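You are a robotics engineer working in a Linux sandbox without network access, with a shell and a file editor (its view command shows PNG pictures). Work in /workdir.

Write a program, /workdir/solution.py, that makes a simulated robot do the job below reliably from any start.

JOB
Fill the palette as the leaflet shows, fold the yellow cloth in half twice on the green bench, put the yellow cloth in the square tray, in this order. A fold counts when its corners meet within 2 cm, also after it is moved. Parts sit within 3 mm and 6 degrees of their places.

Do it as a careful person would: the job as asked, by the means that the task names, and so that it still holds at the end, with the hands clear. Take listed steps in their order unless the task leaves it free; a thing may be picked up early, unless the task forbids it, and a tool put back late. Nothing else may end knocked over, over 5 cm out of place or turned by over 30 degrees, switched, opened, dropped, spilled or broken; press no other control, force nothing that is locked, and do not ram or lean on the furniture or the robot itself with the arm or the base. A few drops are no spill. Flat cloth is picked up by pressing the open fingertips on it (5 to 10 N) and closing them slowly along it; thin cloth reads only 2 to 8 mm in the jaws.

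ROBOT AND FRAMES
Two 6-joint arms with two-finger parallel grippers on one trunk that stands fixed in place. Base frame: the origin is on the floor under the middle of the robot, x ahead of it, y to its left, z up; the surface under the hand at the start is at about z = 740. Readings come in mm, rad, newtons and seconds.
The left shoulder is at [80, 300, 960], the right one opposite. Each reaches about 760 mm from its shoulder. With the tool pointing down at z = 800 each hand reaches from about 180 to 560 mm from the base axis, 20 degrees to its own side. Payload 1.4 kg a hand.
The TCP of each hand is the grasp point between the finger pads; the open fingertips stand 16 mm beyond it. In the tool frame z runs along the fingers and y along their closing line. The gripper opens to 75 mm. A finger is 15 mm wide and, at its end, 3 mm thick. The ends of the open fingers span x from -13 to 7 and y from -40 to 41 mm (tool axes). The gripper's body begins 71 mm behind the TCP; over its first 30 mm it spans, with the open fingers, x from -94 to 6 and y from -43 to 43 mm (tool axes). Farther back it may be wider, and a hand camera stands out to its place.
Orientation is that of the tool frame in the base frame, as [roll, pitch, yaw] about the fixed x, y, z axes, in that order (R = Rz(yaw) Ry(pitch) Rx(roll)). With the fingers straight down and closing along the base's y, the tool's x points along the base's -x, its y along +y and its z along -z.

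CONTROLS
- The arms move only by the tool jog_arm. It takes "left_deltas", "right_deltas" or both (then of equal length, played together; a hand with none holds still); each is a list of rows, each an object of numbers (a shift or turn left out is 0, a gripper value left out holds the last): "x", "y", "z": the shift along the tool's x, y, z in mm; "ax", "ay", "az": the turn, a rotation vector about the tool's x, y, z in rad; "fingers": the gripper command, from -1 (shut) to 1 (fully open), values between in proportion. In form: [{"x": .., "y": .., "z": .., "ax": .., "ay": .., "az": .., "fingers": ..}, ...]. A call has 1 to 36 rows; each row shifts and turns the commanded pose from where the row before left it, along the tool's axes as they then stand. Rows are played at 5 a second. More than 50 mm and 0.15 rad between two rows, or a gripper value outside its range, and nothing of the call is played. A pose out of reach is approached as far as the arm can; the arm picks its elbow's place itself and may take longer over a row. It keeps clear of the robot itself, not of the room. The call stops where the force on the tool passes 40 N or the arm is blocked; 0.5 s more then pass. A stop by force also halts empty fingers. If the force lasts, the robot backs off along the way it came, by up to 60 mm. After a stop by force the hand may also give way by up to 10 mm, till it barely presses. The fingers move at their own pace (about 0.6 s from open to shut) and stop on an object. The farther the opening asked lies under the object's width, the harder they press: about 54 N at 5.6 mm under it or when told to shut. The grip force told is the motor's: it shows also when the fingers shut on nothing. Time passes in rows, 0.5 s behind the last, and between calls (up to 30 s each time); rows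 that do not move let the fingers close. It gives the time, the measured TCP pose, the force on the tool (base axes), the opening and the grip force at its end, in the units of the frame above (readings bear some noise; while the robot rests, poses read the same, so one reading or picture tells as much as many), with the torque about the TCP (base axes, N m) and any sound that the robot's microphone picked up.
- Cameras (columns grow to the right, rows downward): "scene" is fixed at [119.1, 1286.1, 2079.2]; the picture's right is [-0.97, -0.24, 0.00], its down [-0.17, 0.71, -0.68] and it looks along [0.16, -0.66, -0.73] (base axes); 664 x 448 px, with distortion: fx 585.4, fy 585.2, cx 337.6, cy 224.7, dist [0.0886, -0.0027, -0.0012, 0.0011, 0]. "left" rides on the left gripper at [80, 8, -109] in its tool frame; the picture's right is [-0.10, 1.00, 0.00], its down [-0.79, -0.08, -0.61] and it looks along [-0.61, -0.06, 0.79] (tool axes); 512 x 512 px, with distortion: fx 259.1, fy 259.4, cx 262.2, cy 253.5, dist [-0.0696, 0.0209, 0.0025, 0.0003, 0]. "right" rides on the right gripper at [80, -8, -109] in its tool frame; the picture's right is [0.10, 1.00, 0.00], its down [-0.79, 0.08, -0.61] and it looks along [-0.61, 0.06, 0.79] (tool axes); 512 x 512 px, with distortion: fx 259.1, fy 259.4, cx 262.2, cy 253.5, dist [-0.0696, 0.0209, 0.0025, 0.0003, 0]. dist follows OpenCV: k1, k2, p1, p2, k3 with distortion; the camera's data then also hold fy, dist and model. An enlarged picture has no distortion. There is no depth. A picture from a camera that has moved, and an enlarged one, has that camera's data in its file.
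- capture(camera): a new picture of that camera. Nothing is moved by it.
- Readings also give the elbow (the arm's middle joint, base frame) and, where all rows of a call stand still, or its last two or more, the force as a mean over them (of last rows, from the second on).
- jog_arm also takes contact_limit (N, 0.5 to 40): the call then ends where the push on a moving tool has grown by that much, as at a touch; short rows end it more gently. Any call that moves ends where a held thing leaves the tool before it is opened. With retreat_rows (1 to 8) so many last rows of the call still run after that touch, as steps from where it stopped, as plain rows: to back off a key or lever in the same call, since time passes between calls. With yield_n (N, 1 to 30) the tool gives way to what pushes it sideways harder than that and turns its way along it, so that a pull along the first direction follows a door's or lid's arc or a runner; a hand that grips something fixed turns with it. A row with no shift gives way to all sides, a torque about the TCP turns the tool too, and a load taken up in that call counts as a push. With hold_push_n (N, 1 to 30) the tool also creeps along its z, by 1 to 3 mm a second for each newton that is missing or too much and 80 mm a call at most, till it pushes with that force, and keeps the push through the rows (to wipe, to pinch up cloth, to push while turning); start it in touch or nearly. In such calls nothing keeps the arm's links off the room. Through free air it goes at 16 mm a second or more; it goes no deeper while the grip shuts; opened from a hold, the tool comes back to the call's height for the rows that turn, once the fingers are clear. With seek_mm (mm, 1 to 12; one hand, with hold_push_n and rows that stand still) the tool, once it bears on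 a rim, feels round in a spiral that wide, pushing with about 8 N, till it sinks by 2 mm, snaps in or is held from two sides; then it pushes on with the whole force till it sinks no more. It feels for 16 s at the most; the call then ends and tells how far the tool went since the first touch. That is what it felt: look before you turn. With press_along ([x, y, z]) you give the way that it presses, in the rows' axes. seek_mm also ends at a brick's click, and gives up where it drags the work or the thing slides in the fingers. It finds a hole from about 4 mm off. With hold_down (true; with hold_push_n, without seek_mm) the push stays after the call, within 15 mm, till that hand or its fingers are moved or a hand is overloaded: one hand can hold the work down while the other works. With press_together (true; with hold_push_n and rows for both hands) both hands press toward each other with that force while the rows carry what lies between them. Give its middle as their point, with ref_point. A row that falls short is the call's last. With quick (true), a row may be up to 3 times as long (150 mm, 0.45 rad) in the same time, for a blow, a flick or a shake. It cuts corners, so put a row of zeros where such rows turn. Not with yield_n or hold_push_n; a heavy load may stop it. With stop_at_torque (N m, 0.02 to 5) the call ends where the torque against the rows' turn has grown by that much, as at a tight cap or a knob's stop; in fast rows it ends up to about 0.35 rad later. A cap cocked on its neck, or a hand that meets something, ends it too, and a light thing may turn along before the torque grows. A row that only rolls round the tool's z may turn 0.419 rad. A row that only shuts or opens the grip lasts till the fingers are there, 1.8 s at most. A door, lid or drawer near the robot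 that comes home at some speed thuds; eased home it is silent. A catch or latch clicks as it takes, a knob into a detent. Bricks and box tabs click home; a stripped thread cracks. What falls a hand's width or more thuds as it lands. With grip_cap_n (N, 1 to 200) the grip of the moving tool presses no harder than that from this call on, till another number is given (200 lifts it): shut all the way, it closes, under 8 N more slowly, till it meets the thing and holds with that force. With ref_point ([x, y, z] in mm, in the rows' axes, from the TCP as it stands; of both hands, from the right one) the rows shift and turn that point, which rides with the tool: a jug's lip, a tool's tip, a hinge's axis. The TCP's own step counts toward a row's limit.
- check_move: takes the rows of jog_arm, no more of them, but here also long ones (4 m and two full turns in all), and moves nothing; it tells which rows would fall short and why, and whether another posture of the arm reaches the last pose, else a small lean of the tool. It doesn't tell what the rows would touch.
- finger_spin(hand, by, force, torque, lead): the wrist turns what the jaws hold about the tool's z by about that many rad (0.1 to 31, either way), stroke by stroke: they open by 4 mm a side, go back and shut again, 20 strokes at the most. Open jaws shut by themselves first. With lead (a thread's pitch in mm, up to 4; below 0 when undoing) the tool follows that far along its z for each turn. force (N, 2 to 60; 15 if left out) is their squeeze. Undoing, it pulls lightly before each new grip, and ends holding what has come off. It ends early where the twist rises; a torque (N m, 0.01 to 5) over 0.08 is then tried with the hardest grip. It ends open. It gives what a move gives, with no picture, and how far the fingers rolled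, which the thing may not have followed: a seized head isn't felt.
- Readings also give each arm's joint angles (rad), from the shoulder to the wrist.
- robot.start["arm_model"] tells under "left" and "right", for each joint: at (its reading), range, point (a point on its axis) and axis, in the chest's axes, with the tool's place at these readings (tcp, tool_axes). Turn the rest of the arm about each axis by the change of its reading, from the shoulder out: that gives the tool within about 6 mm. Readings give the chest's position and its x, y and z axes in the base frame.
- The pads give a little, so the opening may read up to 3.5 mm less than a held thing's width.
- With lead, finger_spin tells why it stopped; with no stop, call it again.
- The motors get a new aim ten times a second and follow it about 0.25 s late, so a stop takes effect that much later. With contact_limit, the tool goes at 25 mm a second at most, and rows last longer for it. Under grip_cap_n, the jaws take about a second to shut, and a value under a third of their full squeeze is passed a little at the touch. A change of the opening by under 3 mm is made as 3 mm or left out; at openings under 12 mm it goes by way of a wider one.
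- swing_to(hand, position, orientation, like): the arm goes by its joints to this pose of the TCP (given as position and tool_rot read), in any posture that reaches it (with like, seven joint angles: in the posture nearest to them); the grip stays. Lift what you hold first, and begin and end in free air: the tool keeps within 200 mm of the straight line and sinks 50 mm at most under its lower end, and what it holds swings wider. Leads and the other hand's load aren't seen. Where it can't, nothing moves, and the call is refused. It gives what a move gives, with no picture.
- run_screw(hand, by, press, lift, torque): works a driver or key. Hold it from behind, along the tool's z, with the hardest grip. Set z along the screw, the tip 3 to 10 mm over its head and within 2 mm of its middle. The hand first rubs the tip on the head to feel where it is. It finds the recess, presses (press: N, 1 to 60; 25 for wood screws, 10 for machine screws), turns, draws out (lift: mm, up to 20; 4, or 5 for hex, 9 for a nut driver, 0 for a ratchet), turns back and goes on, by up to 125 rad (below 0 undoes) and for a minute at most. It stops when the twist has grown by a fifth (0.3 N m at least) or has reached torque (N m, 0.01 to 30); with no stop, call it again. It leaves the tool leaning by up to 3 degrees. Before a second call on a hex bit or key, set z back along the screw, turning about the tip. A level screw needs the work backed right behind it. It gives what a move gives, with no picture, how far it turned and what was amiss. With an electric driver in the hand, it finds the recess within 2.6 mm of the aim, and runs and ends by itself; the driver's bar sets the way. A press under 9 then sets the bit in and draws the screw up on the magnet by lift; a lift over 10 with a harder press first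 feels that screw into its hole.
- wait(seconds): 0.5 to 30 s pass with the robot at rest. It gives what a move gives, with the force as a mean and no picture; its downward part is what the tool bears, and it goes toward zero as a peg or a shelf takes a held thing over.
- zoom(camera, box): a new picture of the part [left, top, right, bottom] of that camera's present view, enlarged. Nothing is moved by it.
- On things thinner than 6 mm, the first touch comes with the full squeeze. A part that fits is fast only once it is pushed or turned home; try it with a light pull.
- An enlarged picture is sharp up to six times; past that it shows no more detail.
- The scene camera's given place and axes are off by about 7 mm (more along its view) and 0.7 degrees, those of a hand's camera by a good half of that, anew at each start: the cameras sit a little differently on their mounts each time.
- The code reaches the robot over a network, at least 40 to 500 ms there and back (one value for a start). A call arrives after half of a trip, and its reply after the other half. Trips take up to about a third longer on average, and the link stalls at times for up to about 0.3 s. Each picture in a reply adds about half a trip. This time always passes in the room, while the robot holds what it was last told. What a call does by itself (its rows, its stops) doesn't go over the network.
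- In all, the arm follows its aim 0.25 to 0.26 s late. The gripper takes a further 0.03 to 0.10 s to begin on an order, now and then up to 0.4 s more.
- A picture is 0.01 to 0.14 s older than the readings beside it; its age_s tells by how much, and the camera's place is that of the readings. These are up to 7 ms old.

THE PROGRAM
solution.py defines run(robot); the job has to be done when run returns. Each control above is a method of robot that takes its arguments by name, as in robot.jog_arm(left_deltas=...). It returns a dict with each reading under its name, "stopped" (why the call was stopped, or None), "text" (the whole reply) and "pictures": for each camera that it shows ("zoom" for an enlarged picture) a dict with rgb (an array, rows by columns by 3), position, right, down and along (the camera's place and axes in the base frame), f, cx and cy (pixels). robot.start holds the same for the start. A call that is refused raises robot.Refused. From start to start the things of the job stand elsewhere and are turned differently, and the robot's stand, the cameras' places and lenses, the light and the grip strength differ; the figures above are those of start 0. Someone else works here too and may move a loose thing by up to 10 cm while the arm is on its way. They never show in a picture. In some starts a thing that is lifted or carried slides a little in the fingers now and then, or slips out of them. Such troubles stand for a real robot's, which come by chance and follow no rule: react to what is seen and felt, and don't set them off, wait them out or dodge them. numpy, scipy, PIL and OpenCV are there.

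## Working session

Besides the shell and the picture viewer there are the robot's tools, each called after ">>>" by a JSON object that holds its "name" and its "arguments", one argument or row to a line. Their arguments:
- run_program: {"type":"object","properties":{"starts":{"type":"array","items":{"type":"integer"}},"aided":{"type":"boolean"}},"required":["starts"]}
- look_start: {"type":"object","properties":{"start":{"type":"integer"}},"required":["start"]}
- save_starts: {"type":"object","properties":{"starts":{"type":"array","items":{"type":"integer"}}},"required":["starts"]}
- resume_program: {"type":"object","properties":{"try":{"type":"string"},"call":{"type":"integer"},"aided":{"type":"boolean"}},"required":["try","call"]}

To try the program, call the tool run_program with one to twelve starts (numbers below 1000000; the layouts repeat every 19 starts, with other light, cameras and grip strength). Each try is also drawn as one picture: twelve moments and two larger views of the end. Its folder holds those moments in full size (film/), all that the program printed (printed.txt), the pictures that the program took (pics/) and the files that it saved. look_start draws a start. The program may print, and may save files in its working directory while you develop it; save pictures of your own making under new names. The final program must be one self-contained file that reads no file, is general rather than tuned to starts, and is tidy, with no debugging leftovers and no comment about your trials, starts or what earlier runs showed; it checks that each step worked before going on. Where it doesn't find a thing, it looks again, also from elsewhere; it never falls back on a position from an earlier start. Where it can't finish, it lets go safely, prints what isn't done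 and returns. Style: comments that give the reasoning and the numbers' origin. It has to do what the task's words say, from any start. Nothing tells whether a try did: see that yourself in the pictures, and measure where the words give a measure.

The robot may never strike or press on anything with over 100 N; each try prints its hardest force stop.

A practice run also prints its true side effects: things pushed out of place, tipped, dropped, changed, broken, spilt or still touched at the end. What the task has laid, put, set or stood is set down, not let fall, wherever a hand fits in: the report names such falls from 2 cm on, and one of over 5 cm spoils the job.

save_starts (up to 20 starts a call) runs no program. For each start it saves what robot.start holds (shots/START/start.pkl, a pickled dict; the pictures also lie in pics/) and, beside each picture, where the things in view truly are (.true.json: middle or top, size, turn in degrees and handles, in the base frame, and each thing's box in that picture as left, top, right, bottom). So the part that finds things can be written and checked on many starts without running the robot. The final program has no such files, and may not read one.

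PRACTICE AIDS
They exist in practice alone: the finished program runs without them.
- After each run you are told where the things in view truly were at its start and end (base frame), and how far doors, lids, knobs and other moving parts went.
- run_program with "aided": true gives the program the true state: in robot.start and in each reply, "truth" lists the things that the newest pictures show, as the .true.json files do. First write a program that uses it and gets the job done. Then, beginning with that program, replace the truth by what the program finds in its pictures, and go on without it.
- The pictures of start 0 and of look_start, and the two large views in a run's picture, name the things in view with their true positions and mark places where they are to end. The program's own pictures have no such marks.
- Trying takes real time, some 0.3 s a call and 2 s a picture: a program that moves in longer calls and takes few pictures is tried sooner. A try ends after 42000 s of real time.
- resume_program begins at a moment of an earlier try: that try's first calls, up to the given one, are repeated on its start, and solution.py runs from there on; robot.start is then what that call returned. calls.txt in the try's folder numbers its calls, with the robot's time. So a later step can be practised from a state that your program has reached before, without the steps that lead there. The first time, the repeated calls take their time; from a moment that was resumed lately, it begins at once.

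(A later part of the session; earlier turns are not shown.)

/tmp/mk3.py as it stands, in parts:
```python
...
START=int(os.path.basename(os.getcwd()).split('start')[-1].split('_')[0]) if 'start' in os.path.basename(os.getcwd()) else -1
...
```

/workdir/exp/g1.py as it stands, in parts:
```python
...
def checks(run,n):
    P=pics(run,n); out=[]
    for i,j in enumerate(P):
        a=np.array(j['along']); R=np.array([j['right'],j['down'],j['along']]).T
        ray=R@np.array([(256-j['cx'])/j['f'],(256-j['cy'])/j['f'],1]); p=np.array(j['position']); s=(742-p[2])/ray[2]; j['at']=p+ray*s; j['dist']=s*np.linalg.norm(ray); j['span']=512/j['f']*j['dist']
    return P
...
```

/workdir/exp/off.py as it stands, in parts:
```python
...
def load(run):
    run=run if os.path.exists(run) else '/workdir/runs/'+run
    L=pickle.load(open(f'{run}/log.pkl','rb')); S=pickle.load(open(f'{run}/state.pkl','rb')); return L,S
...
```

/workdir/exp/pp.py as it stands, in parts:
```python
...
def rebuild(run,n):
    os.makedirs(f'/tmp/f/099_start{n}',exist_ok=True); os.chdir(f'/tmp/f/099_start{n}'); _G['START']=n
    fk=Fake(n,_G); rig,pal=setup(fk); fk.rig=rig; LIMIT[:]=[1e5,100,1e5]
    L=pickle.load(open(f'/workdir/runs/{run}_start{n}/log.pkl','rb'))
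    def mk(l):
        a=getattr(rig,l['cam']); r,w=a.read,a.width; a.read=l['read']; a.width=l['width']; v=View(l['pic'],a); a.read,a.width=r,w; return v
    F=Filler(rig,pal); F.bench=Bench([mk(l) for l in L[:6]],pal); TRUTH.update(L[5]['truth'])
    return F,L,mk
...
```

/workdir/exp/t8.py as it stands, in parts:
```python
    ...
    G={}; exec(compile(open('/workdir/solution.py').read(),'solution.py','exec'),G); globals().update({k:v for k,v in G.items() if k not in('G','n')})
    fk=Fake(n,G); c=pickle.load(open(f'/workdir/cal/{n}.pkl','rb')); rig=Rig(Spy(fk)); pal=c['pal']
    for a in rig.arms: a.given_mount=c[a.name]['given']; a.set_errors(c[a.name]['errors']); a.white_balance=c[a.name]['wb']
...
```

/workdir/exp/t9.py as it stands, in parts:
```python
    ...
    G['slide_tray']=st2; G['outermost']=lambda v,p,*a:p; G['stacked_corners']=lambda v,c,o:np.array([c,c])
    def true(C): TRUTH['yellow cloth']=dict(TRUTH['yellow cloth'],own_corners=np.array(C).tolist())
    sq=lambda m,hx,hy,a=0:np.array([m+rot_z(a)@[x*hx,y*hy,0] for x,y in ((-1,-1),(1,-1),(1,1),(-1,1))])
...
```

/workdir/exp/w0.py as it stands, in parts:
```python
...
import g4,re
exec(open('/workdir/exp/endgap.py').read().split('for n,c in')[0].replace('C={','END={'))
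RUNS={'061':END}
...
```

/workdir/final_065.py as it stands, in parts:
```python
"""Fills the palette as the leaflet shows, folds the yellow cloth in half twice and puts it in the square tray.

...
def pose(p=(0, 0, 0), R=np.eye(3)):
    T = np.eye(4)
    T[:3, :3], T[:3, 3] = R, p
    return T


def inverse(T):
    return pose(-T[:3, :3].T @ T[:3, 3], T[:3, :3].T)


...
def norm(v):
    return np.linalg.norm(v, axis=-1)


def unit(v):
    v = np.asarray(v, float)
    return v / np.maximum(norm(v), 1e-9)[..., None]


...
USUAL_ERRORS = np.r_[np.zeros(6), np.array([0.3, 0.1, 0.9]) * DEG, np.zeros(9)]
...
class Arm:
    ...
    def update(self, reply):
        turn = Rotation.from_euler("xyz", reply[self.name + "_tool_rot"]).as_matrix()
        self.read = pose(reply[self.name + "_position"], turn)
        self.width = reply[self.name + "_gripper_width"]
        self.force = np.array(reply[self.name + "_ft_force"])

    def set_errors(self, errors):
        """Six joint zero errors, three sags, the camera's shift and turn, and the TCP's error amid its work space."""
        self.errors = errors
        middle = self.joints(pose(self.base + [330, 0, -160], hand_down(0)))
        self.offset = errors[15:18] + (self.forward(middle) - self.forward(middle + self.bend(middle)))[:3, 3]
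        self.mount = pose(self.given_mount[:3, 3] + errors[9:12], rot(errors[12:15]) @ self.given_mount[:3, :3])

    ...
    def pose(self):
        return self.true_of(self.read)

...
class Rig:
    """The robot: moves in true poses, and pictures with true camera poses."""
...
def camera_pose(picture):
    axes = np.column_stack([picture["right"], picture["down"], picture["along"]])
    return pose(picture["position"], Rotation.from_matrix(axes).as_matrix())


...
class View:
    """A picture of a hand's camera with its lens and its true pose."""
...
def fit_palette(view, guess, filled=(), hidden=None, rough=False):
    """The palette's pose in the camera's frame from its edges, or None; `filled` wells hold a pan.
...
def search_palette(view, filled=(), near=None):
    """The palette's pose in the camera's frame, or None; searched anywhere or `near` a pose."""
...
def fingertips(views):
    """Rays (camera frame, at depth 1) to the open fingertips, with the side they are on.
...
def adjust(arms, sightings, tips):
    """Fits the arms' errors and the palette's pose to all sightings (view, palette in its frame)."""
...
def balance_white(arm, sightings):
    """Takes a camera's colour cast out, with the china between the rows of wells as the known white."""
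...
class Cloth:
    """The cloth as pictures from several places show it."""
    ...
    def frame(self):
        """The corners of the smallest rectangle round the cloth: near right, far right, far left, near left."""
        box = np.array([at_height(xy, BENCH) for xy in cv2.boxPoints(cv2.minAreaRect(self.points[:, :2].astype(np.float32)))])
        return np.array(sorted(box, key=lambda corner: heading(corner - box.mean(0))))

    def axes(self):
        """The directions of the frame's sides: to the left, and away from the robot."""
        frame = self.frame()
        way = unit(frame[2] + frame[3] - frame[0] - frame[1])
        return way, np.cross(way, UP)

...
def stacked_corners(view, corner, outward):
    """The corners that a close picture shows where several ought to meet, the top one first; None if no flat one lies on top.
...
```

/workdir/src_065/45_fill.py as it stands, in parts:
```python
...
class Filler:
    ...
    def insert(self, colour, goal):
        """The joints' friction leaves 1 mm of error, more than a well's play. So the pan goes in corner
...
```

```bash
cd /workdir && cat exp/g1.py exp/g4.py | cut -c1-260; python3 - <<'E'
import sys; sys.path.insert(0,'/workdir/exp'); from g1 import *
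for n in (113,116,117,120):
    print(n,[(j['k'],round(j['span']),round(j['position'][2])) for j in checks('065',n)][-26:])
E
```

```text
"lists the corner-check pictures of an unaided run"
import sys,json,glob,os,re,numpy as np
def pics(run,n):
    d=f'/workdir/runs/{run}_start{n}'; out=[]
    T={int(l.split()[0]):float(l.split()[1]) for l in open(d+'/calls.txt') if l.split()[0].isdigit()}
    for f in glob.glob(d+'/pics/*_zoom.json'):
        j=json.load(open(f)); k=int(os.path.basename(f).split('_')[0]); j.update(k=k,png=f[:-4]+'png',t=T.get(k)); out.append(j)
    return sorted(out,key=lambda j:j['k'])
def checks(run,n):
    P=pics(run,n); out=[]
    for i,j in enumerate(P):
        a=np.array(j['along']); R=np.array([j['right'],j['down'],j['along']]).T
        ray=R@np.array([(256-j['cx'])/j['f'],(256-j['cy'])/j['f'],1]); p=np.array(j['position']); s=(742-p[2])/ray[2]; j['at']=p+ray*s; j['dist']=s*np.linalg.norm(ray); j['span']=512/j['f']*j['dist']
    return P
if __name__=='__main__':
    for j in checks(sys.argv[1],sys.argv[2])[int(sys.argv[3]):]: print(j['k'],j['t'],j['f'],j['at'].round()[:2],round(j['dist']),round(j['span']))
"top views (x up, y left) of stack and tray checks with a 10 mm grid: g4.py RUN START ..."
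import sys,cv2; sys.path.insert(0,'/workdir/exp'); from g2 import *
def top(j,z,S=3.6,lo=14,hi=52):
    im=cv2.imread(j['png']); R=np.array([j['right'],j['down'],j['along']]); p=np.array(j['position'])
    def warp(c,n,s):
        v,u=np.mgrid[:n,:n]; P=np.dstack([c[0]-v/s,c[1]-u/s,np.full(u.shape,z)]); q=(P-p)@R.T
        return cv2.remap(im,(q[...,0]/q[...,2]*j['f']+j['cx']).astype('f4'),(q[...,1]/q[...,2]*j['f']+j['cy']).astype('f4'),cv2.INTER_CUBIC),P
    w,P=warp(j['at']+[70,70,0],140,1); h=cv2.cvtColor(w,cv2.COLOR_BGR2HSV); m=(h[...,0]>18)&(h[...,0]<32)&(h[...,1]>165); m=cv2.morphologyEx(m.astype('u1'),cv2.MORPH_OPEN,np.ones((3,3)))>0
    Q=P[m]; c=Q[(Q[:,1]-Q[:,0]).argmax()] if len(Q) else j['at']
    n=int((lo+hi)*S); w,_=warp(c+[hi,lo,0],n,S); g=w.astype('f4'); g=np.clip(g+1.2*(g-cv2.GaussianBlur(g,(0,0),3)),0,255); w=np.clip(g*200/np.percentile(g[...,2],90),0,255).astype('u1')
    for a in range(-10,60,10):
        for b in range(-10,60,10): cv2.circle(w,(int((lo+b)*S),int((hi-a)*S)),1,(255,0,0),-1)
    return w
def seq(run,n):
    "[(kind, reading, pair)]"
    L=re.findall(r'(First fold, l|First fold, r|Second fold|In the tray)\w*: (?:the corners are (\d+))?',open(f'/workdir/runs/{run}_start{n}/printed.txt').read()); P=pairs(run,n); out=[]
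    for kind,g in L:
        if not P: break
        p=P.pop(0)
        if kind=='Second fold' and P and P[0][0]['k']-p[0]['k']<22: out.append(('pre','',p)); p=P.pop(0)
        out.append((kind,g,p))
    return out
if __name__=='__main__':
    T=[]
    for n in sys.argv[2:]:
        for kind,g,(a,b) in seq(sys.argv[1],n):
            if kind[0]=='F': continue
            w=top(b,751 if kind[0]=='I' else 746); cv2.putText(w,f"{n}/{a['k']} {dict(p='pre',S='S',I='T')[kind[0]]}{g}",(3,16),0,.55,(0,0,255),2); T.append(w)
    T+=[T[0]*0]*(-len(T)%8); cv2.imwrite('/workdir/v/a.png',np.vstack([np.hstack(T[i:i+8]) for i in range(0,len(T),8)])); print(len(T))
113 [(2999, 557, 1115), (3003, 178, 904), (3007, 182, 928), (3018, 178, 902), (3021, 182, 929), (3050, 214, 909), (3073, 504, 1117), (3074, 522, 1122), (3077, 559, 1104), (3078, 551, 1114), (3083, 179, 902), (3086, 183, 929), (3099, 179, 900), (3102, 183, 929), (3138, 141, 1012), (3139, 147, 1012), (3140, 138, 1012), (3141, 146, 1012), (3142, 138, 1012), (3143, 145, 1012), (3151, 141, 1009), (3152, 147, 1009), (3153, 138, 1009), (3154, 147, 1009), (3155, 139, 1009), (3156, 146, 1009)]
116 [(592, 185, 903), (596, 181, 923), (604, 199, 913), (616, 214, 922), (628, 243, 872), (648, 480, 1119), (649, 511, 1116), (654, 511, 1115), (655, 550, 1110), (660, 165, 893), (663, 170, 921), (693, 198, 913), (715, 482, 1118), (716, 510, 1118), (722, 510, 1118), (723, 520, 1120), (727, 166, 894), (730, 171, 922), (742, 165, 894), (746, 171, 925), (781, 131, 998), (782, 138, 998), (783, 136, 998), (784, 141, 998), (785, 142, 998), (786, 143, 998)]
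117 [(1103, 179, 904), (1107, 183, 930), (1114, 213, 897), (1126, 221, 933), (1138, 264, 857), (1159, 505, 1113), (1160, 496, 1123), (1163, 522, 1113), (1164, 545, 1108), (1168, 181, 896), (1172, 176, 916), (1202, 211, 907), (1226, 519, 1111), (1227, 505, 1121), (1232, 604, 1090), (1233, 558, 1106), (1237, 183, 897), (1240, 178, 919), (1253, 183, 898), (1256, 178, 921), (1288, 135, 998), (1289, 141, 998), (1290, 137, 998), (1291, 141, 998), (1292, 140, 998), (1293, 142, 998)]
120 [(1189, 512, 1128), (1193, 504, 1114), (1194, 572, 1110), (1198, 168, 894), (1201, 169, 918), (1229, 197, 908), (1252, 491, 1118), (1253, 518, 1122), (1257, 525, 1108), (1258, 542, 1118), (1262, 168, 892), (1267, 168, 916), (1280, 167, 888), (1283, 169, 919), (1323, 132, 996), (1324, 138, 996), (1325, 131, 996), (1326, 138, 996), (1327, 134, 996), (1328, 140, 996), (1335, 131, 997), (1336, 139, 997), (1337, 132, 997), (1338, 138, 997), (1339, 134, 997), (1340, 139, 997)]
```

```bash
cd /workdir && cat > exp/k1.py <<'E'
import sys,cv2; sys.path.insert(0,'/workdir/exp'); from g1 import *
T=[]
for n,ks in ((113,(3083,3086,3099,3102)),(116,(727,730,742,746)),(117,(1237,1240,1253,1256)),(120,(1262,1267,1280,1283))):
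    row=[]
    for k in ks:
        im=cv2.imread(f'/workdir/runs/065_start{n}/pics/{k}_zoom.png')[70:512,35:477].astype('f4'); im=np.clip(im+1.0*(im-cv2.GaussianBlur(im,(0,0),3)),0,255).astype('u1')
        im=cv2.resize(im,(400,400),interpolation=cv2.INTER_AREA); cv2.putText(im,f"{n}/{k}",(3,16),0,.6,(0,0,255),2); row.append(im)
    T.append(np.hstack(row))
cv2.imwrite('/workdir/v/a.png',np.vstack(T))
E
python3 exp/k1.py && echo ok
```

```text
ok
```

View /workdir/v/a.png

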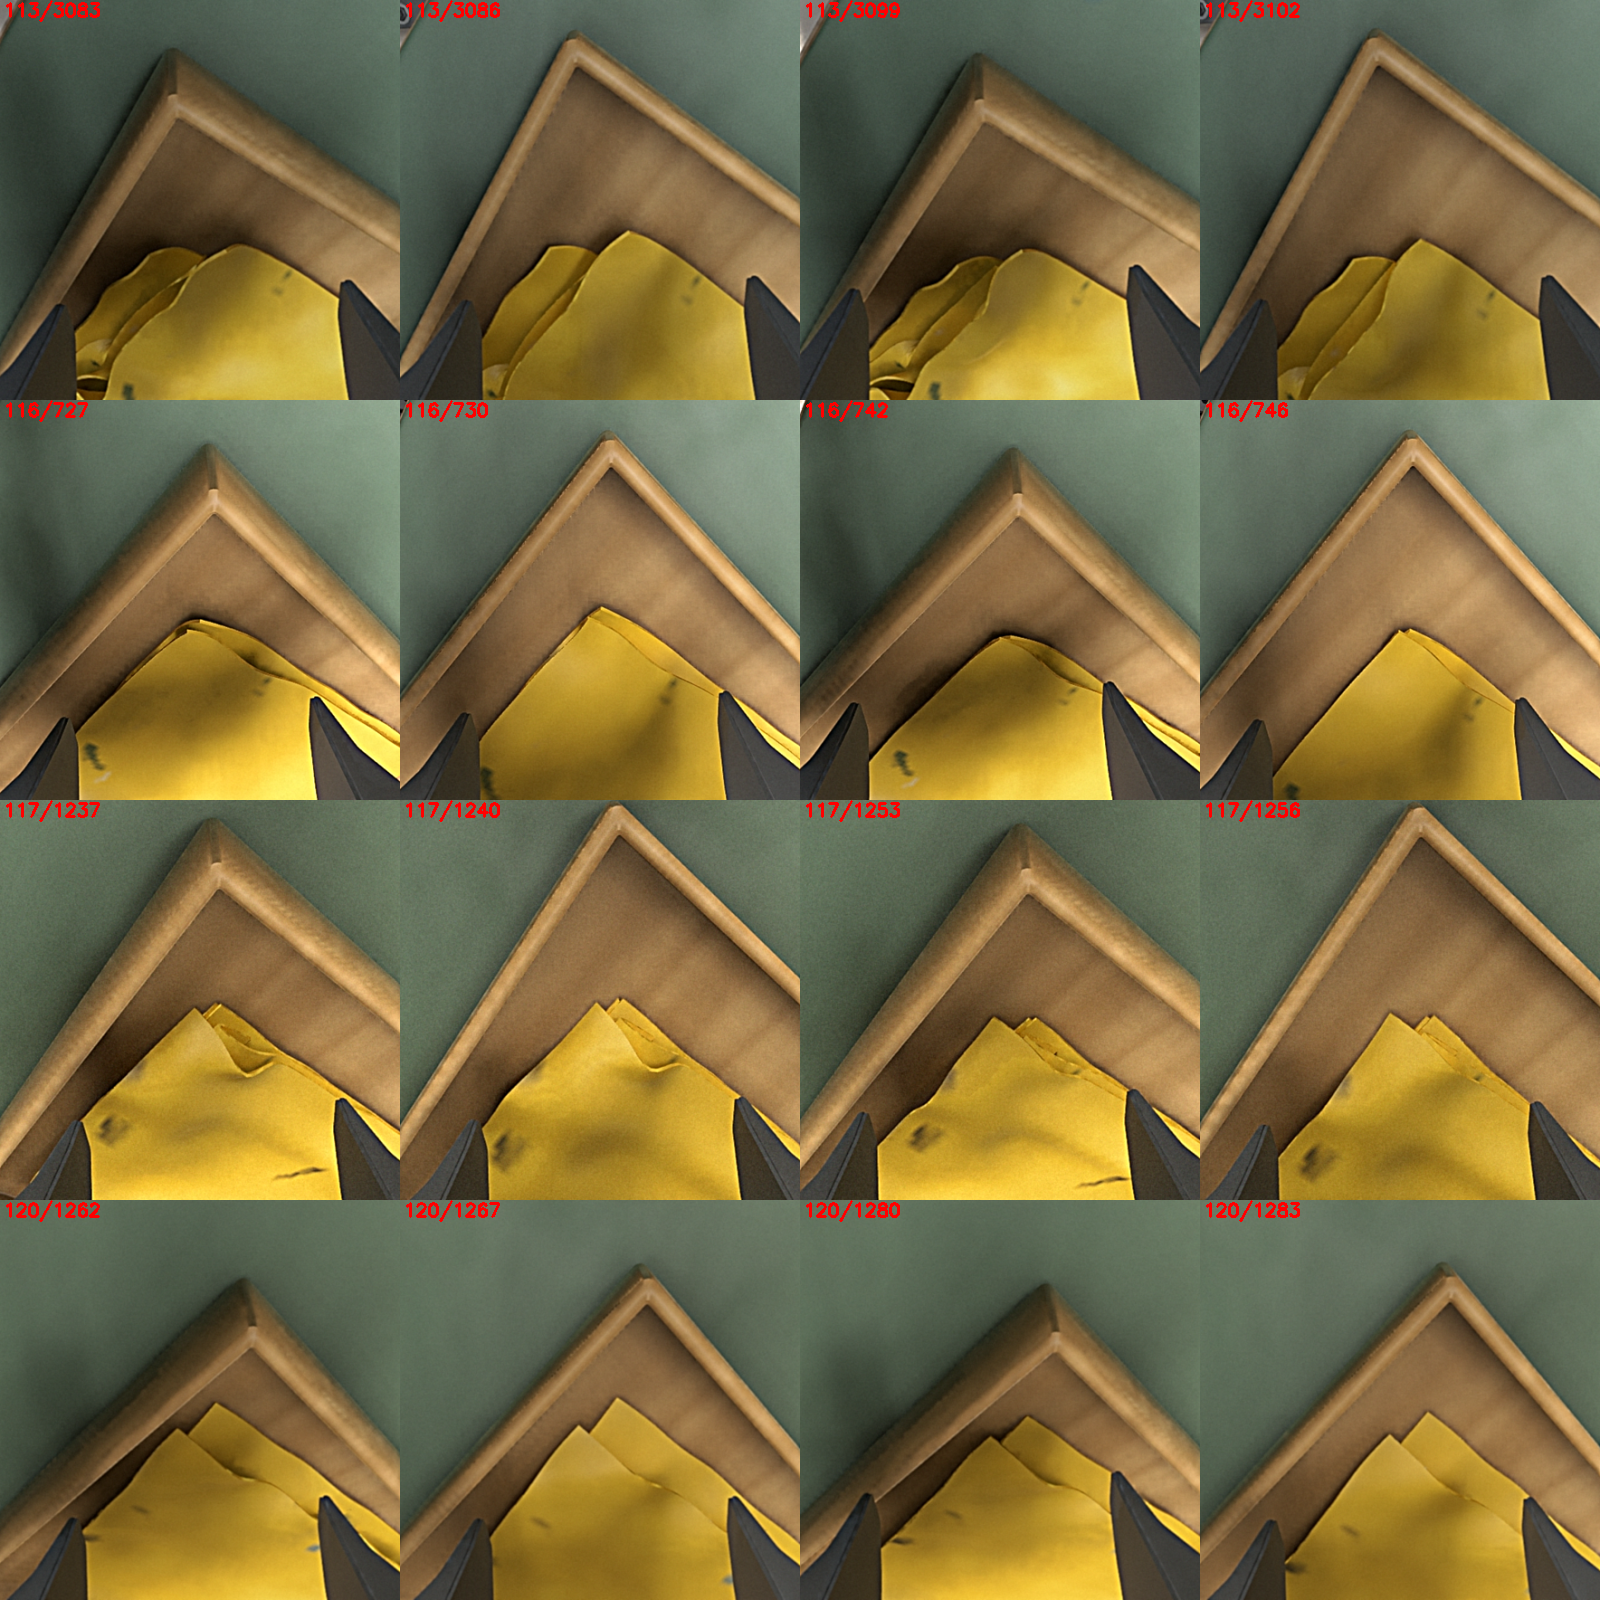

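```bash
cd /workdir && sed -n 1,75p src/20_view.py; ls runs/065_start116/pics | sort -n | head -44 | tr '\n' ' '; cat runs/065_start116/pics/727_zoom.json; echo; cat runs/065_start116/pics/000_left.json; ls runs/06[34]_start*/log.pkl runs/05[5-9]_start*/log.pkl runs/060_start*/log.pkl 2>/dev/null | cut -c6-8 | uniq -c; cat exp/endgap.py | head -20; ls exp | grep -i "061\|end"
```

```text
# ------------------------------------------------------------------ pictures

# A finger as two convex parts (tool axes, y from its pad outward), and the outline of the hand's
# body as its camera sees it; both measured on pictures of one hand taken by the other.
FINGER = [np.array([[6, 0, 16], [6, 2.5, 16], [-4, 0, 16], [-4, 2.5, 16], [8, 0, -10], [8, 6.5, -10],
                    [-25, 0, -10], [-25, 6.5, -10]], float),
          np.array([[8, 0, -10], [8, 6.5, -10], [-25, 0, -10], [-25, 6.5, -10], [10, 0, -68], [10, 30, -68],
                    [-85, 0, -68], [-85, 30, -68]], float)]
BODY_OUTLINE = np.array([[x, y, z] for x in (6, -85) for y in (-58, 58) for z in (-72, -115)], float)


class View:
    """A picture of a hand's camera with its lens and its true pose."""

    def __init__(self, picture, arm):
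        self.rgb = picture["rgb"]
        self.focal = np.array([picture["f"], picture.get("fy", picture["f"])], float)
        self.centre = np.array([picture["cx"], picture["cy"]], float)
        self.dist = np.array(picture.get("dist", np.zeros(5)), float)
        self.arm, self.read, self.width = arm, arm.read, arm.width
        self.colour = self.rgb * arm.white_balance

    @property
    def pose(self):
        return self.arm.true_of(self.read) @ self.arm.mount

    def pixels(self, local):
        """Pixels of points that are given in the camera's frame."""
        depth = np.maximum(local[..., 2], 1.0)
        x, y = local[..., 0] / depth, local[..., 1] / depth
        k1, k2, p1, p2, k3 = self.dist
        r = np.minimum(x * x + y * y, 4.0)
        gain = 1 + r * (k1 + r * (k2 + r * k3))
        bent = [x * gain + 2 * p1 * x * y + p2 * (r + 2 * x * x), y * gain + p1 * (r + 2 * y * y) + 2 * p2 * x * y]
        return np.stack(bent, -1) * self.focal + self.centre

    def project(self, points):
        return self.pixels(apply(inverse(self.pose), points))

    def local_rays(self, pixels):
        K = np.array([[self.focal[0], 0, self.centre[0]], [0, self.focal[1], self.centre[1]], [0, 0, 1]])
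        flat = cv2.undistortPointsIter(np.array(pixels, float).reshape(-1, 1, 2), K, self.dist, None, None,
                                       (cv2.TERM_CRITERIA_COUNT, 12, 0)).reshape(-1, 2)
        return np.column_stack([flat, np.ones(len(flat))]).reshape(np.shape(pixels)[:-1] + (3,))

    def on_plane(self, pixels, z):
        T = self.pose
        rays = self.local_rays(pixels) @ T[:3, :3].T
        return T[:3, 3] + rays * (z - T[2, 3]) / np.minimum(rays[..., 2:], -0.05)

    def inside(self, pixels, margin=2):
        return np.all((pixels > margin) & (pixels < np.array(self.rgb.shape[1::-1]) - 1 - margin), axis=-1)

    def silhouette(self, local, margin):
        """Mask of the convex hull of points in the camera's frame, grown by `margin` pixels."""
        mask = np.zeros(self.rgb.shape[:2], np.uint8)
        hull = cv2.convexHull(np.clip(self.pixels(local), -5000, 5000).round().astype(np.int32))
        cv2.fillConvexPoly(mask, hull, 1)
        cv2.polylines(mask, [hull], True, 1, max(1, int(round(2 * margin))))
        return mask > 0

    def clear_of_hand(self, margin=1.5):
        """Mask of the pixels that the camera's own hand doesn't hide; the margin is in mm."""
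        to_camera = inverse(self.arm.mount)
        parts = [BODY_OUTLINE] + [(part + [0, self.width / 2, 0]) * [1, side, 1] for part in FINGER for side in (-1, 1)]
        return ~np.any([self.silhouette(apply(to_camera, part), margin * self.focal[0] / 140) for part in parts], axis=0)

    def from_above(self, image, grid, z):
        """An image of this view as it lies on a level plane; 0 where the view doesn't reach."""
        pixels = self.project(grid.points(z)).astype(np.float32)
        return cv2.remap(image.astype(np.float32), pixels[..., 0], pixels[..., 1], cv2.INTER_LINEAR)


000_left.json 000_left.png 000_right.json 000_right.png 000_scene.json 000_scene.png 006_left.json 006_left.png 010_left.json 010_left.png 014_left.json 014_left.png 018_left.json 018_left.png 021_left.json 021_left.png 025_left.json 025_left.png 028_left.json 028_left.png 033_left.json 033_left.png 039_right.json 039_right.png 043_right.json 043_right.png 047_right.json 047_right.png 053_right.json 053_right.png 058_right.json 058_right.png 063_right.json 063_right.png 067_right.json 067_right.png 075_left.json 075_left.png 076_right.json 076_right.png 080_left.json 080_left.png 081_right.json 081_right.png {"position": [205.1, 84.1, 893.9], "right": [0.7834, 0.6212, 0.0174], "down": [0.3743, -0.4939, 0.7848], "along": [0.4962, -0.6084, -0.6194], "f": 541.8, "cx": 254.5, "cy": 470.3, "age_s": 0.115}
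{"position": [265.2, 377.7, 1068.2], "right": [0.1016, 0.9948, 0.0006], "down": [0.7926, -0.0813, 0.6043], "along": [0.6012, -0.061, -0.7968], "f": 259.1, "cx": 262.2, "cy": 253.5, "fy": 259.4, "dist": [-0.0696, 0.0209, 0.0025, 0.0003, 0], "model": "radial", "age_s": 0.127}      1 055
     12 056
     12 057
     12 058
     12 059
     12 060
     12 063
     12 064
import sys,re,numpy as np
C={100:[[201.0, -174.0, 748.0], [207.0, -169.0, 749.0], [206.0, -180.0, 758.0], [199.0, -177.0, 746.0]],
101:[[270.0, -61.0, 748.0], [270.0, -58.0, 749.0], [278.0, -65.0, 751.0], [270.0, -62.0, 746.0]],
102:[[228.0, -194.0, 749.0], [229.0, -193.0, 759.0], [211.0, -206.0, 763.0], [224.0, -211.0, 751.0]],
103:[[222.0, -243.0, 751.0], [225.0, -241.0, 752.0], [222.0, -252.0, 762.0], [221.0, -245.0, 746.0]],
104:[[319.0, -182.0, 749.0], [315.0, -198.0, 755.0], [314.0, -194.0, 759.0], [336.0, -185.0, 749.0]],
105:[[342.0, -200.0, 747.0], [341.0, -194.0, 754.0], [338.0, -194.0, 753.0], [344.0, -194.0, 750.0]],
106:[[222.0, -197.0, 754.0], [214.0, -212.0, 753.0], [219.0, -198.0, 746.0], [222.0, -197.0, 748.0]],
107:[[204.0, -303.0, 747.0], [193.0, -300.0, 749.0], [194.0, -306.0, 758.0], [206.0, -302.0, 746.0]],
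108:[[225.0, -86.0, 746.0], [222.0, -92.0, 765.0], [247.0, -91.0, 752.0], [225.0, -97.0, 756.0]],
109:[[272.0, -147.0, 751.0], [269.0, -153.0, 751.0], [264.0, -162.0, 760.0], [264.0, -163.0, 753.0]],
110:[[211.0, -157.0, 746.0], [216.0, -131.0, 746.0], [210.0, -138.0, 758.0], [215.0, -150.0, 756.0]],
111:[[358.0, -145.0, 755.0], [371.0, -150.0, 750.0], [368.0, -144.0, 749.0], [358.0, -160.0, 765.0]]}
for n,c in C.items():
    c=np.array(c); D=np.linalg.norm(c[:,None]-c,axis=2); D2=np.linalg.norm((c[:,None]-c)[...,:2],axis=2)
    print(n,'3D %.1f xy %.1f'%(D.max(),D2.max()),'neigh %.1f'%max(D[i,(i+1)%4] for i in range(4)),'diag %.1f %.1f'%(D[0,2],D[1,3]))
endgap.py
```

```bash
cd /workdir && cat > exp/k2.py <<'E'
"collects (4 outline views, check views, true corners) for stacks: k2.py out.pkl RUN:START ..."
import sys,os,json,glob,pickle,cv2,numpy as np
sys.path.insert(0,'/workdir/exp')
exec(open('/workdir/final_065.py').read())
import g1
END={112:[[274,-204,748],[281,-200,752],[278,-207,752],[272,-206,746]],113:[[339,-166,747],[351,-166,751],[326,-153,759],[315,-175,757]],114:[[215,-238,750],[212,-235,752],[213,-250,753],[216,-235,748]],115:[[269,-90,747],[273,-91,749],[273,-96,756],[268,-91,746]],116:[[265,-170,747],[259,-148,755],[257,-151,756],[263,-172,746]],117:[[278,-148,746],[266,-154,747],[295,-151,749],[279,-146,747]],119:[[210,-216,750],[213,-224,751],[211,-217,755],[212,-216,748]],120:[[260,-95,746],[260,-100,749],[261,-59,746],[256,-74,748]],121:[[226,-180,752],[229,-193,755],[231,-175,755],[225,-185,752]],122:[[229,-251,754],[228,-251,756],[230,-236,748],[226,-252,748]],123:[[336,-165,746],[332,-180,747],[332,-183,746],[331,-179,749]]}
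g={}; exec(open('/workdir/exp/endgap.py').read().split('for n,c')[0],g); END.update(g['C'])
def pic(f):
    j=json.load(open(f[:-4]+'.json')); j['rgb']=cv2.imread(f)[...,::-1].copy(); return j
def mkrig(P):
    st=dict(pictures=P)
    for a,p,r in (('left',[260.7,295.1,996.9],0),('right',[271.4,-24.7,958.],0)): st.update({a+'_position':p,a+'_tool_rot':[-3.135,-0.002,3.141],a+'_gripper_width':75.,a+'_ft_force':[0,0,0]})
    class R: start=st
    rig=Rig(R); c=pickle.load(open('/workdir/cal/0.pkl','rb'))
    for a in rig.arms: a.given_mount=c[a.name]['given']; a.set_errors(USUAL_ERRORS)
    return rig
def view(a,p): a.read=camera_pose(p)@inverse(a.given_mount); a.width=75.; return View(p,a)
def unaided(run,n):
    d=f'/workdir/runs/{run}_start{n}/pics'; rig=mkrig({a:pic(f'{d}/000_{a}.png') for a in ('left','right')})
    F=sorted((f for f in glob.glob(d+'/*.png') if 'zoom' not in f and '/000_' not in f),key=lambda f:int(os.path.basename(f).split('_')[0]))[:15]
    V=[view(getattr(rig,f.split('_')[-1][:-4]),pic(f)) for f in F]; S=[]; tips={}; pal=None
    for i,v in enumerate(V):
        s=search_palette(v,near=pal) if pal is not None else search_palette(v)
        if s is not None:
            S.append((v,s))
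            if i in (0,2,4,7,8,10,14): pal=adjust(rig.arms,S,tips)
    tips={a:fingertips([v for v in V[1:] if v.arm is a]) for a in rig.arms}; pal=adjust(rig.arms,S,tips)
    S=[(v,fit_palette(v,pal,rough=True)) for v in V[1:]]; S=[x for x in S if x[1] is not None]; adjust(rig.arms,S,tips)
    for a in rig.arms: balance_white(a,S)
    J=g1.checks(run,n); W=[j for j in J if j['position'][2]>1080 and j['span']>400 and j['k']>100][-4:]
    Vs=[view(a,pic(j['png'])) for a,j in zip(rig.arms*2,W)]
    K=[view(rig.left,pic(j['png'])) for j in J if j['k']>W[-1]['k'] and j['position'][2]<960]
    yield f'{run}:{n}',Vs,K,np.array(END[n],float),True
def aided(run,n):
    L=pickle.load(open(f'/workdir/runs/{run}_start{n}/log.pkl','rb')); c=pickle.load(open(f'/workdir/cal/{n}.pkl','rb'))
    rig=mkrig({a:dict(p,rgb=np.zeros((512,512,3),'u1')) for a,p in c['pics'].items()})
    for a in rig.arms: a.given_mount=c[a.name]['given']; a.set_errors(c[a.name]['errors']); a.white_balance=c[a.name]['wb']
    def mk(l): a=getattr(rig,l['cam']); a.read=l['read']; a.width=l['width']; return View(l['pic'],a)
    for i in range(4,len(L)):
        if L[i]['tag'] in('stack','intray') and all(l['tag']=='look' for l in L[i-4:i]):
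            C=np.array(L[i]['truth']['yellow cloth']['own_corners'],float)
            yield f'{run}:{n}:{i}',[mk(l) for l in L[i-4:i]],[mk(l) for l in L[i:i+2] if l['tag']==L[i]['tag'] and l['cam']=='left'],C,L[i]['tag']=='intray'
if __name__=='__main__':
    out=[]
    for a in sys.argv[2:]:
        run,n=a.split(':')
        try:
            for name,Vs,K,C,tray in (unaided if run in('061','065') else aided)(run,int(n)):
                c=Cloth(Vs); f=c.frame(); way,far=c.axes(); pts=[stacked_corners(v,f[3],unit(way-far)) for v in K]
                out.append(dict(name=name,points=c.points,frame=f,way=way,far=far,area=c.area,C=C,tray=tray,pts=pts,cams=[v.pose[:3,3] for v in K]))
                pickle.dump(out,open(sys.argv[1],'wb'))
        except Exception as e: print(a,repr(e)[:100])
E
export OMP_NUM_THREADS=1; A=$(for n in 112 113 114 115 116 117 119 120 121 122 123; do echo 065:$n; done); B=$(for d in runs/06[34]_start*/log.pkl; do echo $d | sed 's#runs/\(...\)_start\([0-9]*\)/.*#\1:\2#'; done); (timeout 200 python3 exp/k2.py /tmp/A.pkl $A) & (timeout 200 python3 exp/k2.py /tmp/B.pkl $B $(for n in 100 101 102 103 104 105 106 107 108 109 110 111; do echo 061:$n; done)); wait
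cat > exp/k3.py <<'E'
import pickle,numpy as np
np.set_printoptions(precision=0,suppress=True,linewidth=200); norm=lambda v:np.linalg.norm(v,axis=-1)
D=[d for f in 'AB' for d in pickle.load(open(f'/tmp/{f}.pkl','rb'))]
for d in sorted(D,key=lambda d:(d['tray'],d['name'])):
    C,f,way,far=d['C'],d['frame'],d['way'],d['far']; P=d['points']; u,v=(P-f[3])@way,(P-f[3])@far
    gap=norm(C[:,None]-C).max(); R=[]
    for p,cam in zip(d['pts'],d['cams']):
        if p is None: R.append(99); continue
        ray=(p[0]-cam)/norm(p[0]-cam); a=p-np.outer(p@ray,ray); R.append(norm(a[:,None]-a).max())
    band=(v>12)&(v<50); band2=(u<-12)&(u>-50)
    print('%-12s %s true %4.0f dy %3.0f dx %3.0f | frame %3.0f %3.0f band %3.0f %3.0f area %.3f | read %s'%(d['name'],'T' if d['tray'] else 's',gap,np.ptp(C@way),np.ptp(C@far),norm(f[3]-f[0]),norm(f[3]-f[2]),np.ptp(u[band]),np.ptp(v[band2]),d['area']/308**2,np.array(R)))
E
python3 exp/k3.py
```

```text
063:10:52    s true   14 dy   8 dx  10 | frame 166 162 band 163 159 area 0.269 | read [11. 12.]
063:14:118   s true   16 dy  12 dx  10 | frame 163 162 band 161 156 area 0.262 | read [14. 12.]
063:19:52    s true   12 dy   8 dx   2 | frame 162 164 band 160 158 area 0.268 | read [5. 4.]
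063:21:47    s true   33 dy  29 dx  18 | frame 172 170 band 172 162 area 0.274 | read [34. 32.]
063:25:58    s true   11 dy  11 dx   5 | frame 164 164 band 158 160 area 0.270 | read [5. 5.]
063:28:46    s true   21 dy  18 dx   2 | frame 161 167 band 161 159 area 0.268 | read [47.  7.]
063:2:121    s true   29 dy  24 dx  15 | frame 172 168 band 163 168 area 0.284 | read [10. 13.]
063:2:48     s true   41 dy  40 dx  10 | frame 177 166 band 177 161 area 0.293 | read [34. 13.]
063:2:84     s true   27 dy   5 dx  26 | frame 164 166 band 161 166 area 0.273 | read [26. 26.]
063:38:127   s true   28 dy  20 dx  26 | frame 168 170 band 165 170 area 0.283 | read [19. 18.]
063:38:164   s true   11 dy   9 dx   5 | frame 165 164 band 164 160 area 0.276 | read [10.  5.]
063:38:52    s true   15 dy  12 dx   2 | frame 164 163 band 164 158 area 0.272 | read [15. 15.]
063:44:62    s true   30 dy  25 dx  15 | frame 173 171 band 173 170 area 0.296 | read [18. 18.]
063:47:46    s true   19 dy  19 dx   4 | frame 162 166 band 162 156 area 0.269 | read [18.  5.]
063:6:146    s true   15 dy   8 dx   9 | frame 165 169 band 162 167 area 0.269 | read [11.  7.]
063:6:52     s true   23 dy  23 dx   6 | frame 169 164 band 165 159 area 0.277 | read [22. 22.]
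063:9:124    s true   25 dy  13 dx  21 | frame 165 164 band 165 161 area 0.270 | read [11. 11.]
063:9:46     s true   13 dy   9 dx   5 | frame 163 163 band 162 157 area 0.271 | read [13. 26.]
064:201:96   s true   21 dy  11 dx  16 | frame 161 159 band 161 157 area 0.260 | read [20. 13.]
064:203:93   s true   16 dy   3 dx   6 | frame 160 167 band 155 163 area 0.267 | read [10.  5.]
064:204:126  s true   26 dy  24 dx  13 | frame 173 171 band 173 171 area 0.284 | read [25. 25.]
064:205:85   s true   19 dy  18 dx   4 | frame 163 166 band 163 160 area 0.267 | read [12. 13.]
064:208:112  s true   14 dy  10 dx   5 | frame 163 167 band 163 161 area 0.275 | read [12. 12.]
064:208:74   s true   25 dy  21 dx  17 | frame 169 168 band 169 168 area 0.268 | read [24. 26.]
064:209:142  s true   34 dy  20 dx  27 | frame 161 176 band 161 173 area 0.284 | read [26. 27.]
064:209:67   s true   10 dy   7 dx   5 | frame 162 162 band 160 158 area 0.272 | read [11.  9.]
064:211:135  s true   16 dy  10 dx   4 | frame 162 167 band 161 162 area 0.276 | read [16. 14.]
064:211:61   s true   12 dy   3 dx  11 | frame 162 166 band 157 165 area 0.274 | read [13. 13.]
061:100      T true   14 dy  11 dx   8 | frame 161 166 band 158 165 area 0.267 | read [14. 12.]
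061:101      T true   11 dy   7 dx   8 | frame 158 161 band 154 154 area 0.247 | read [13. 14.]
061:102      T true   25 dy  14 dx  22 | frame 143 166 band 140 166 area 0.228 | read [ 8. 23.]
061:103      T true   17 dy  11 dx   4 | frame 158 161 band 155 160 area 0.258 | read [13. 10.]
061:104      T true   26 dy  13 dx  24 | frame 148 173 band 148 173 area 0.242 | read [28.  1.]
061:105      T true    9 dy   6 dx   6 | frame 154 167 band 153 164 area 0.251 | read [3. 3.]
061:106      T true   18 dy  13 dx  10 | frame 160 166 band 159 166 area 0.270 | read [16. 16.]
061:107      T true   17 dy   7 dx  13 | frame 159 172 band 158 164 area 0.266 | read [14.  5.]
061:108      T true   28 dy  11 dx  25 | frame 148 159 band 141 158 area 0.230 | read [16. 12.]
061:109      T true   19 dy  13 dx  12 | frame 159 163 band 159 160 area 0.263 | read [14. 20.]
061:110      T true   26 dy  26 dx   6 | frame 153 160 band 148 160 area 0.245 | read [26. 26.]
061:111      T true   25 dy  16 dx  13 | frame 160 166 band 160 164 area 0.250 | read [17. 20.]
063:10:65    T true   14 dy   6 dx   4 | frame 158 162 band 158 161 area 0.252 | read [9. 8.]
063:14:131   T true   28 dy  21 dx   3 | frame 157 164 band 157 157 area 0.250 | read [24. 26.]
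063:19:65    T true   12 dy   7 dx   8 | frame 158 163 band 158 160 area 0.260 | read [7. 9.]
063:25:71    T true   16 dy  14 dx   8 | frame 159 166 band 157 165 area 0.259 | read [14. 13.]
063:28:59    T true   22 dy  13 dx   2 | frame 161 165 band 161 157 area 0.261 | read [11.  8.]
063:2:134    T true   31 dy  27 dx  16 | frame 166 169 band 156 169 area 0.273 | read [22. 21.]
063:38:67    T true   14 dy  12 dx   5 | frame 159 161 band 158 159 area 0.255 | read [15. 14.]
063:44:77    T true   28 dy  15 dx  14 | frame 170 175 band 157 171 area 0.275 | read [17. 15.]
063:47:59    T true   16 dy  11 dx   3 | frame 158 161 band 156 157 area 0.257 | read [14. 14.]
063:6:159    T true   35 dy  22 dx  11 | frame 158 167 band 158 163 area 0.260 | read [22. 28.]
063:6:67     T true   16 dy  16 dx   4 | frame 163 163 band 158 162 area 0.265 | read [3. 1.]
063:9:137    T true   29 dy  21 dx  26 | frame 161 164 band 160 161 area 0.257 | read [23. 22.]
063:9:59     T true   14 dy  11 dx   5 | frame 157 164 band 157 164 area 0.250 | read [13. 12.]
064:201:109  T true   26 dy  22 dx  10 | frame 160 159 band 160 157 area 0.251 | read [26. 27.]
064:201:115  T true   26 dy  22 dx  10 | frame 158 159 band 158 157 area 0.251 | read [26. 27.]
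064:201:121  T true   26 dy  22 dx  10 | frame 159 158 band 159 157 area 0.250 | read [25. 27.]
064:203:106  T true   21 dy  10 dx  18 | frame 160 176 band 159 176 area 0.273 | read [18. 19.]
064:205:98   T true   15 dy  13 dx   1 | frame 160 160 band 160 160 area 0.261 | read [13. 12.]
064:208:125  T true   18 dy  16 dx   8 | frame 160 168 band 158 161 area 0.258 | read [17. 15.]
064:208:131  T true   18 dy  16 dx   8 | frame 162 166 band 157 160 area 0.258 | read [17. 16.]
064:208:137  T true   18 dy  16 dx   8 | frame 162 166 band 157 160 area 0.258 | read [18. 16.]
064:209:80   T true   16 dy  15 dx   3 | frame 158 162 band 156 156 area 0.262 | read [17. 17.]
064:211:148  T true   18 dy  14 dx   2 | frame 159 165 band 159 162 area 0.269 | read [18. 17.]
064:211:74   T true   12 dy   5 dx  11 | frame 157 169 band 153 169 area 0.265 | read [13. 12.]
065:112      T true   12 dy   6 dx  10 | frame 158 164 band 153 164 area 0.258 | read [10.  8.  9.  7.]
065:113      T true   38 dy  21 dx  36 | frame 155 171 band 152 168 area 0.255 | read [29.  1.  2. 27.]
065:114      T true   16 dy  15 dx   4 | frame 160 161 band 155 159 area 0.256 | read [14. 18. 15. 12.]
065:115      T true   12 dy   6 dx   5 | frame 157 162 band 157 161 area 0.255 | read [12. 12. 13. 10.]
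065:116      T true   26 dy  24 dx   9 | frame 167 164 band 165 161 area 0.273 | read [6. 5. 4. 4.]
065:117      T true   29 dy  11 dx  28 | frame 158 166 band 158 163 area 0.260 | read [10.  8. 17. 16.]
065:119      T true    9 dy   9 dx   2 | frame 155 163 band 143 159 area 0.247 | read [ 8.  5. 25.  3.]
065:120      T true   41 dy  41 dx   6 | frame 176 167 band 173 161 area 0.284 | read [17. 18. 16. 17.]
065:121      T true   18 dy  18 dx   5 | frame 157 164 band 153 162 area 0.253 | read [10.  8.  8.  8.]
065:122      T true   17 dy  14 dx   9 | frame 158 166 band 158 160 area 0.261 | read [19. 19. 17. 17.]
065:123      T true   18 dy  17 dx   8 | frame 164 161 band 163 161 area 0.263 | read [16. 16. 15. 13.]
```

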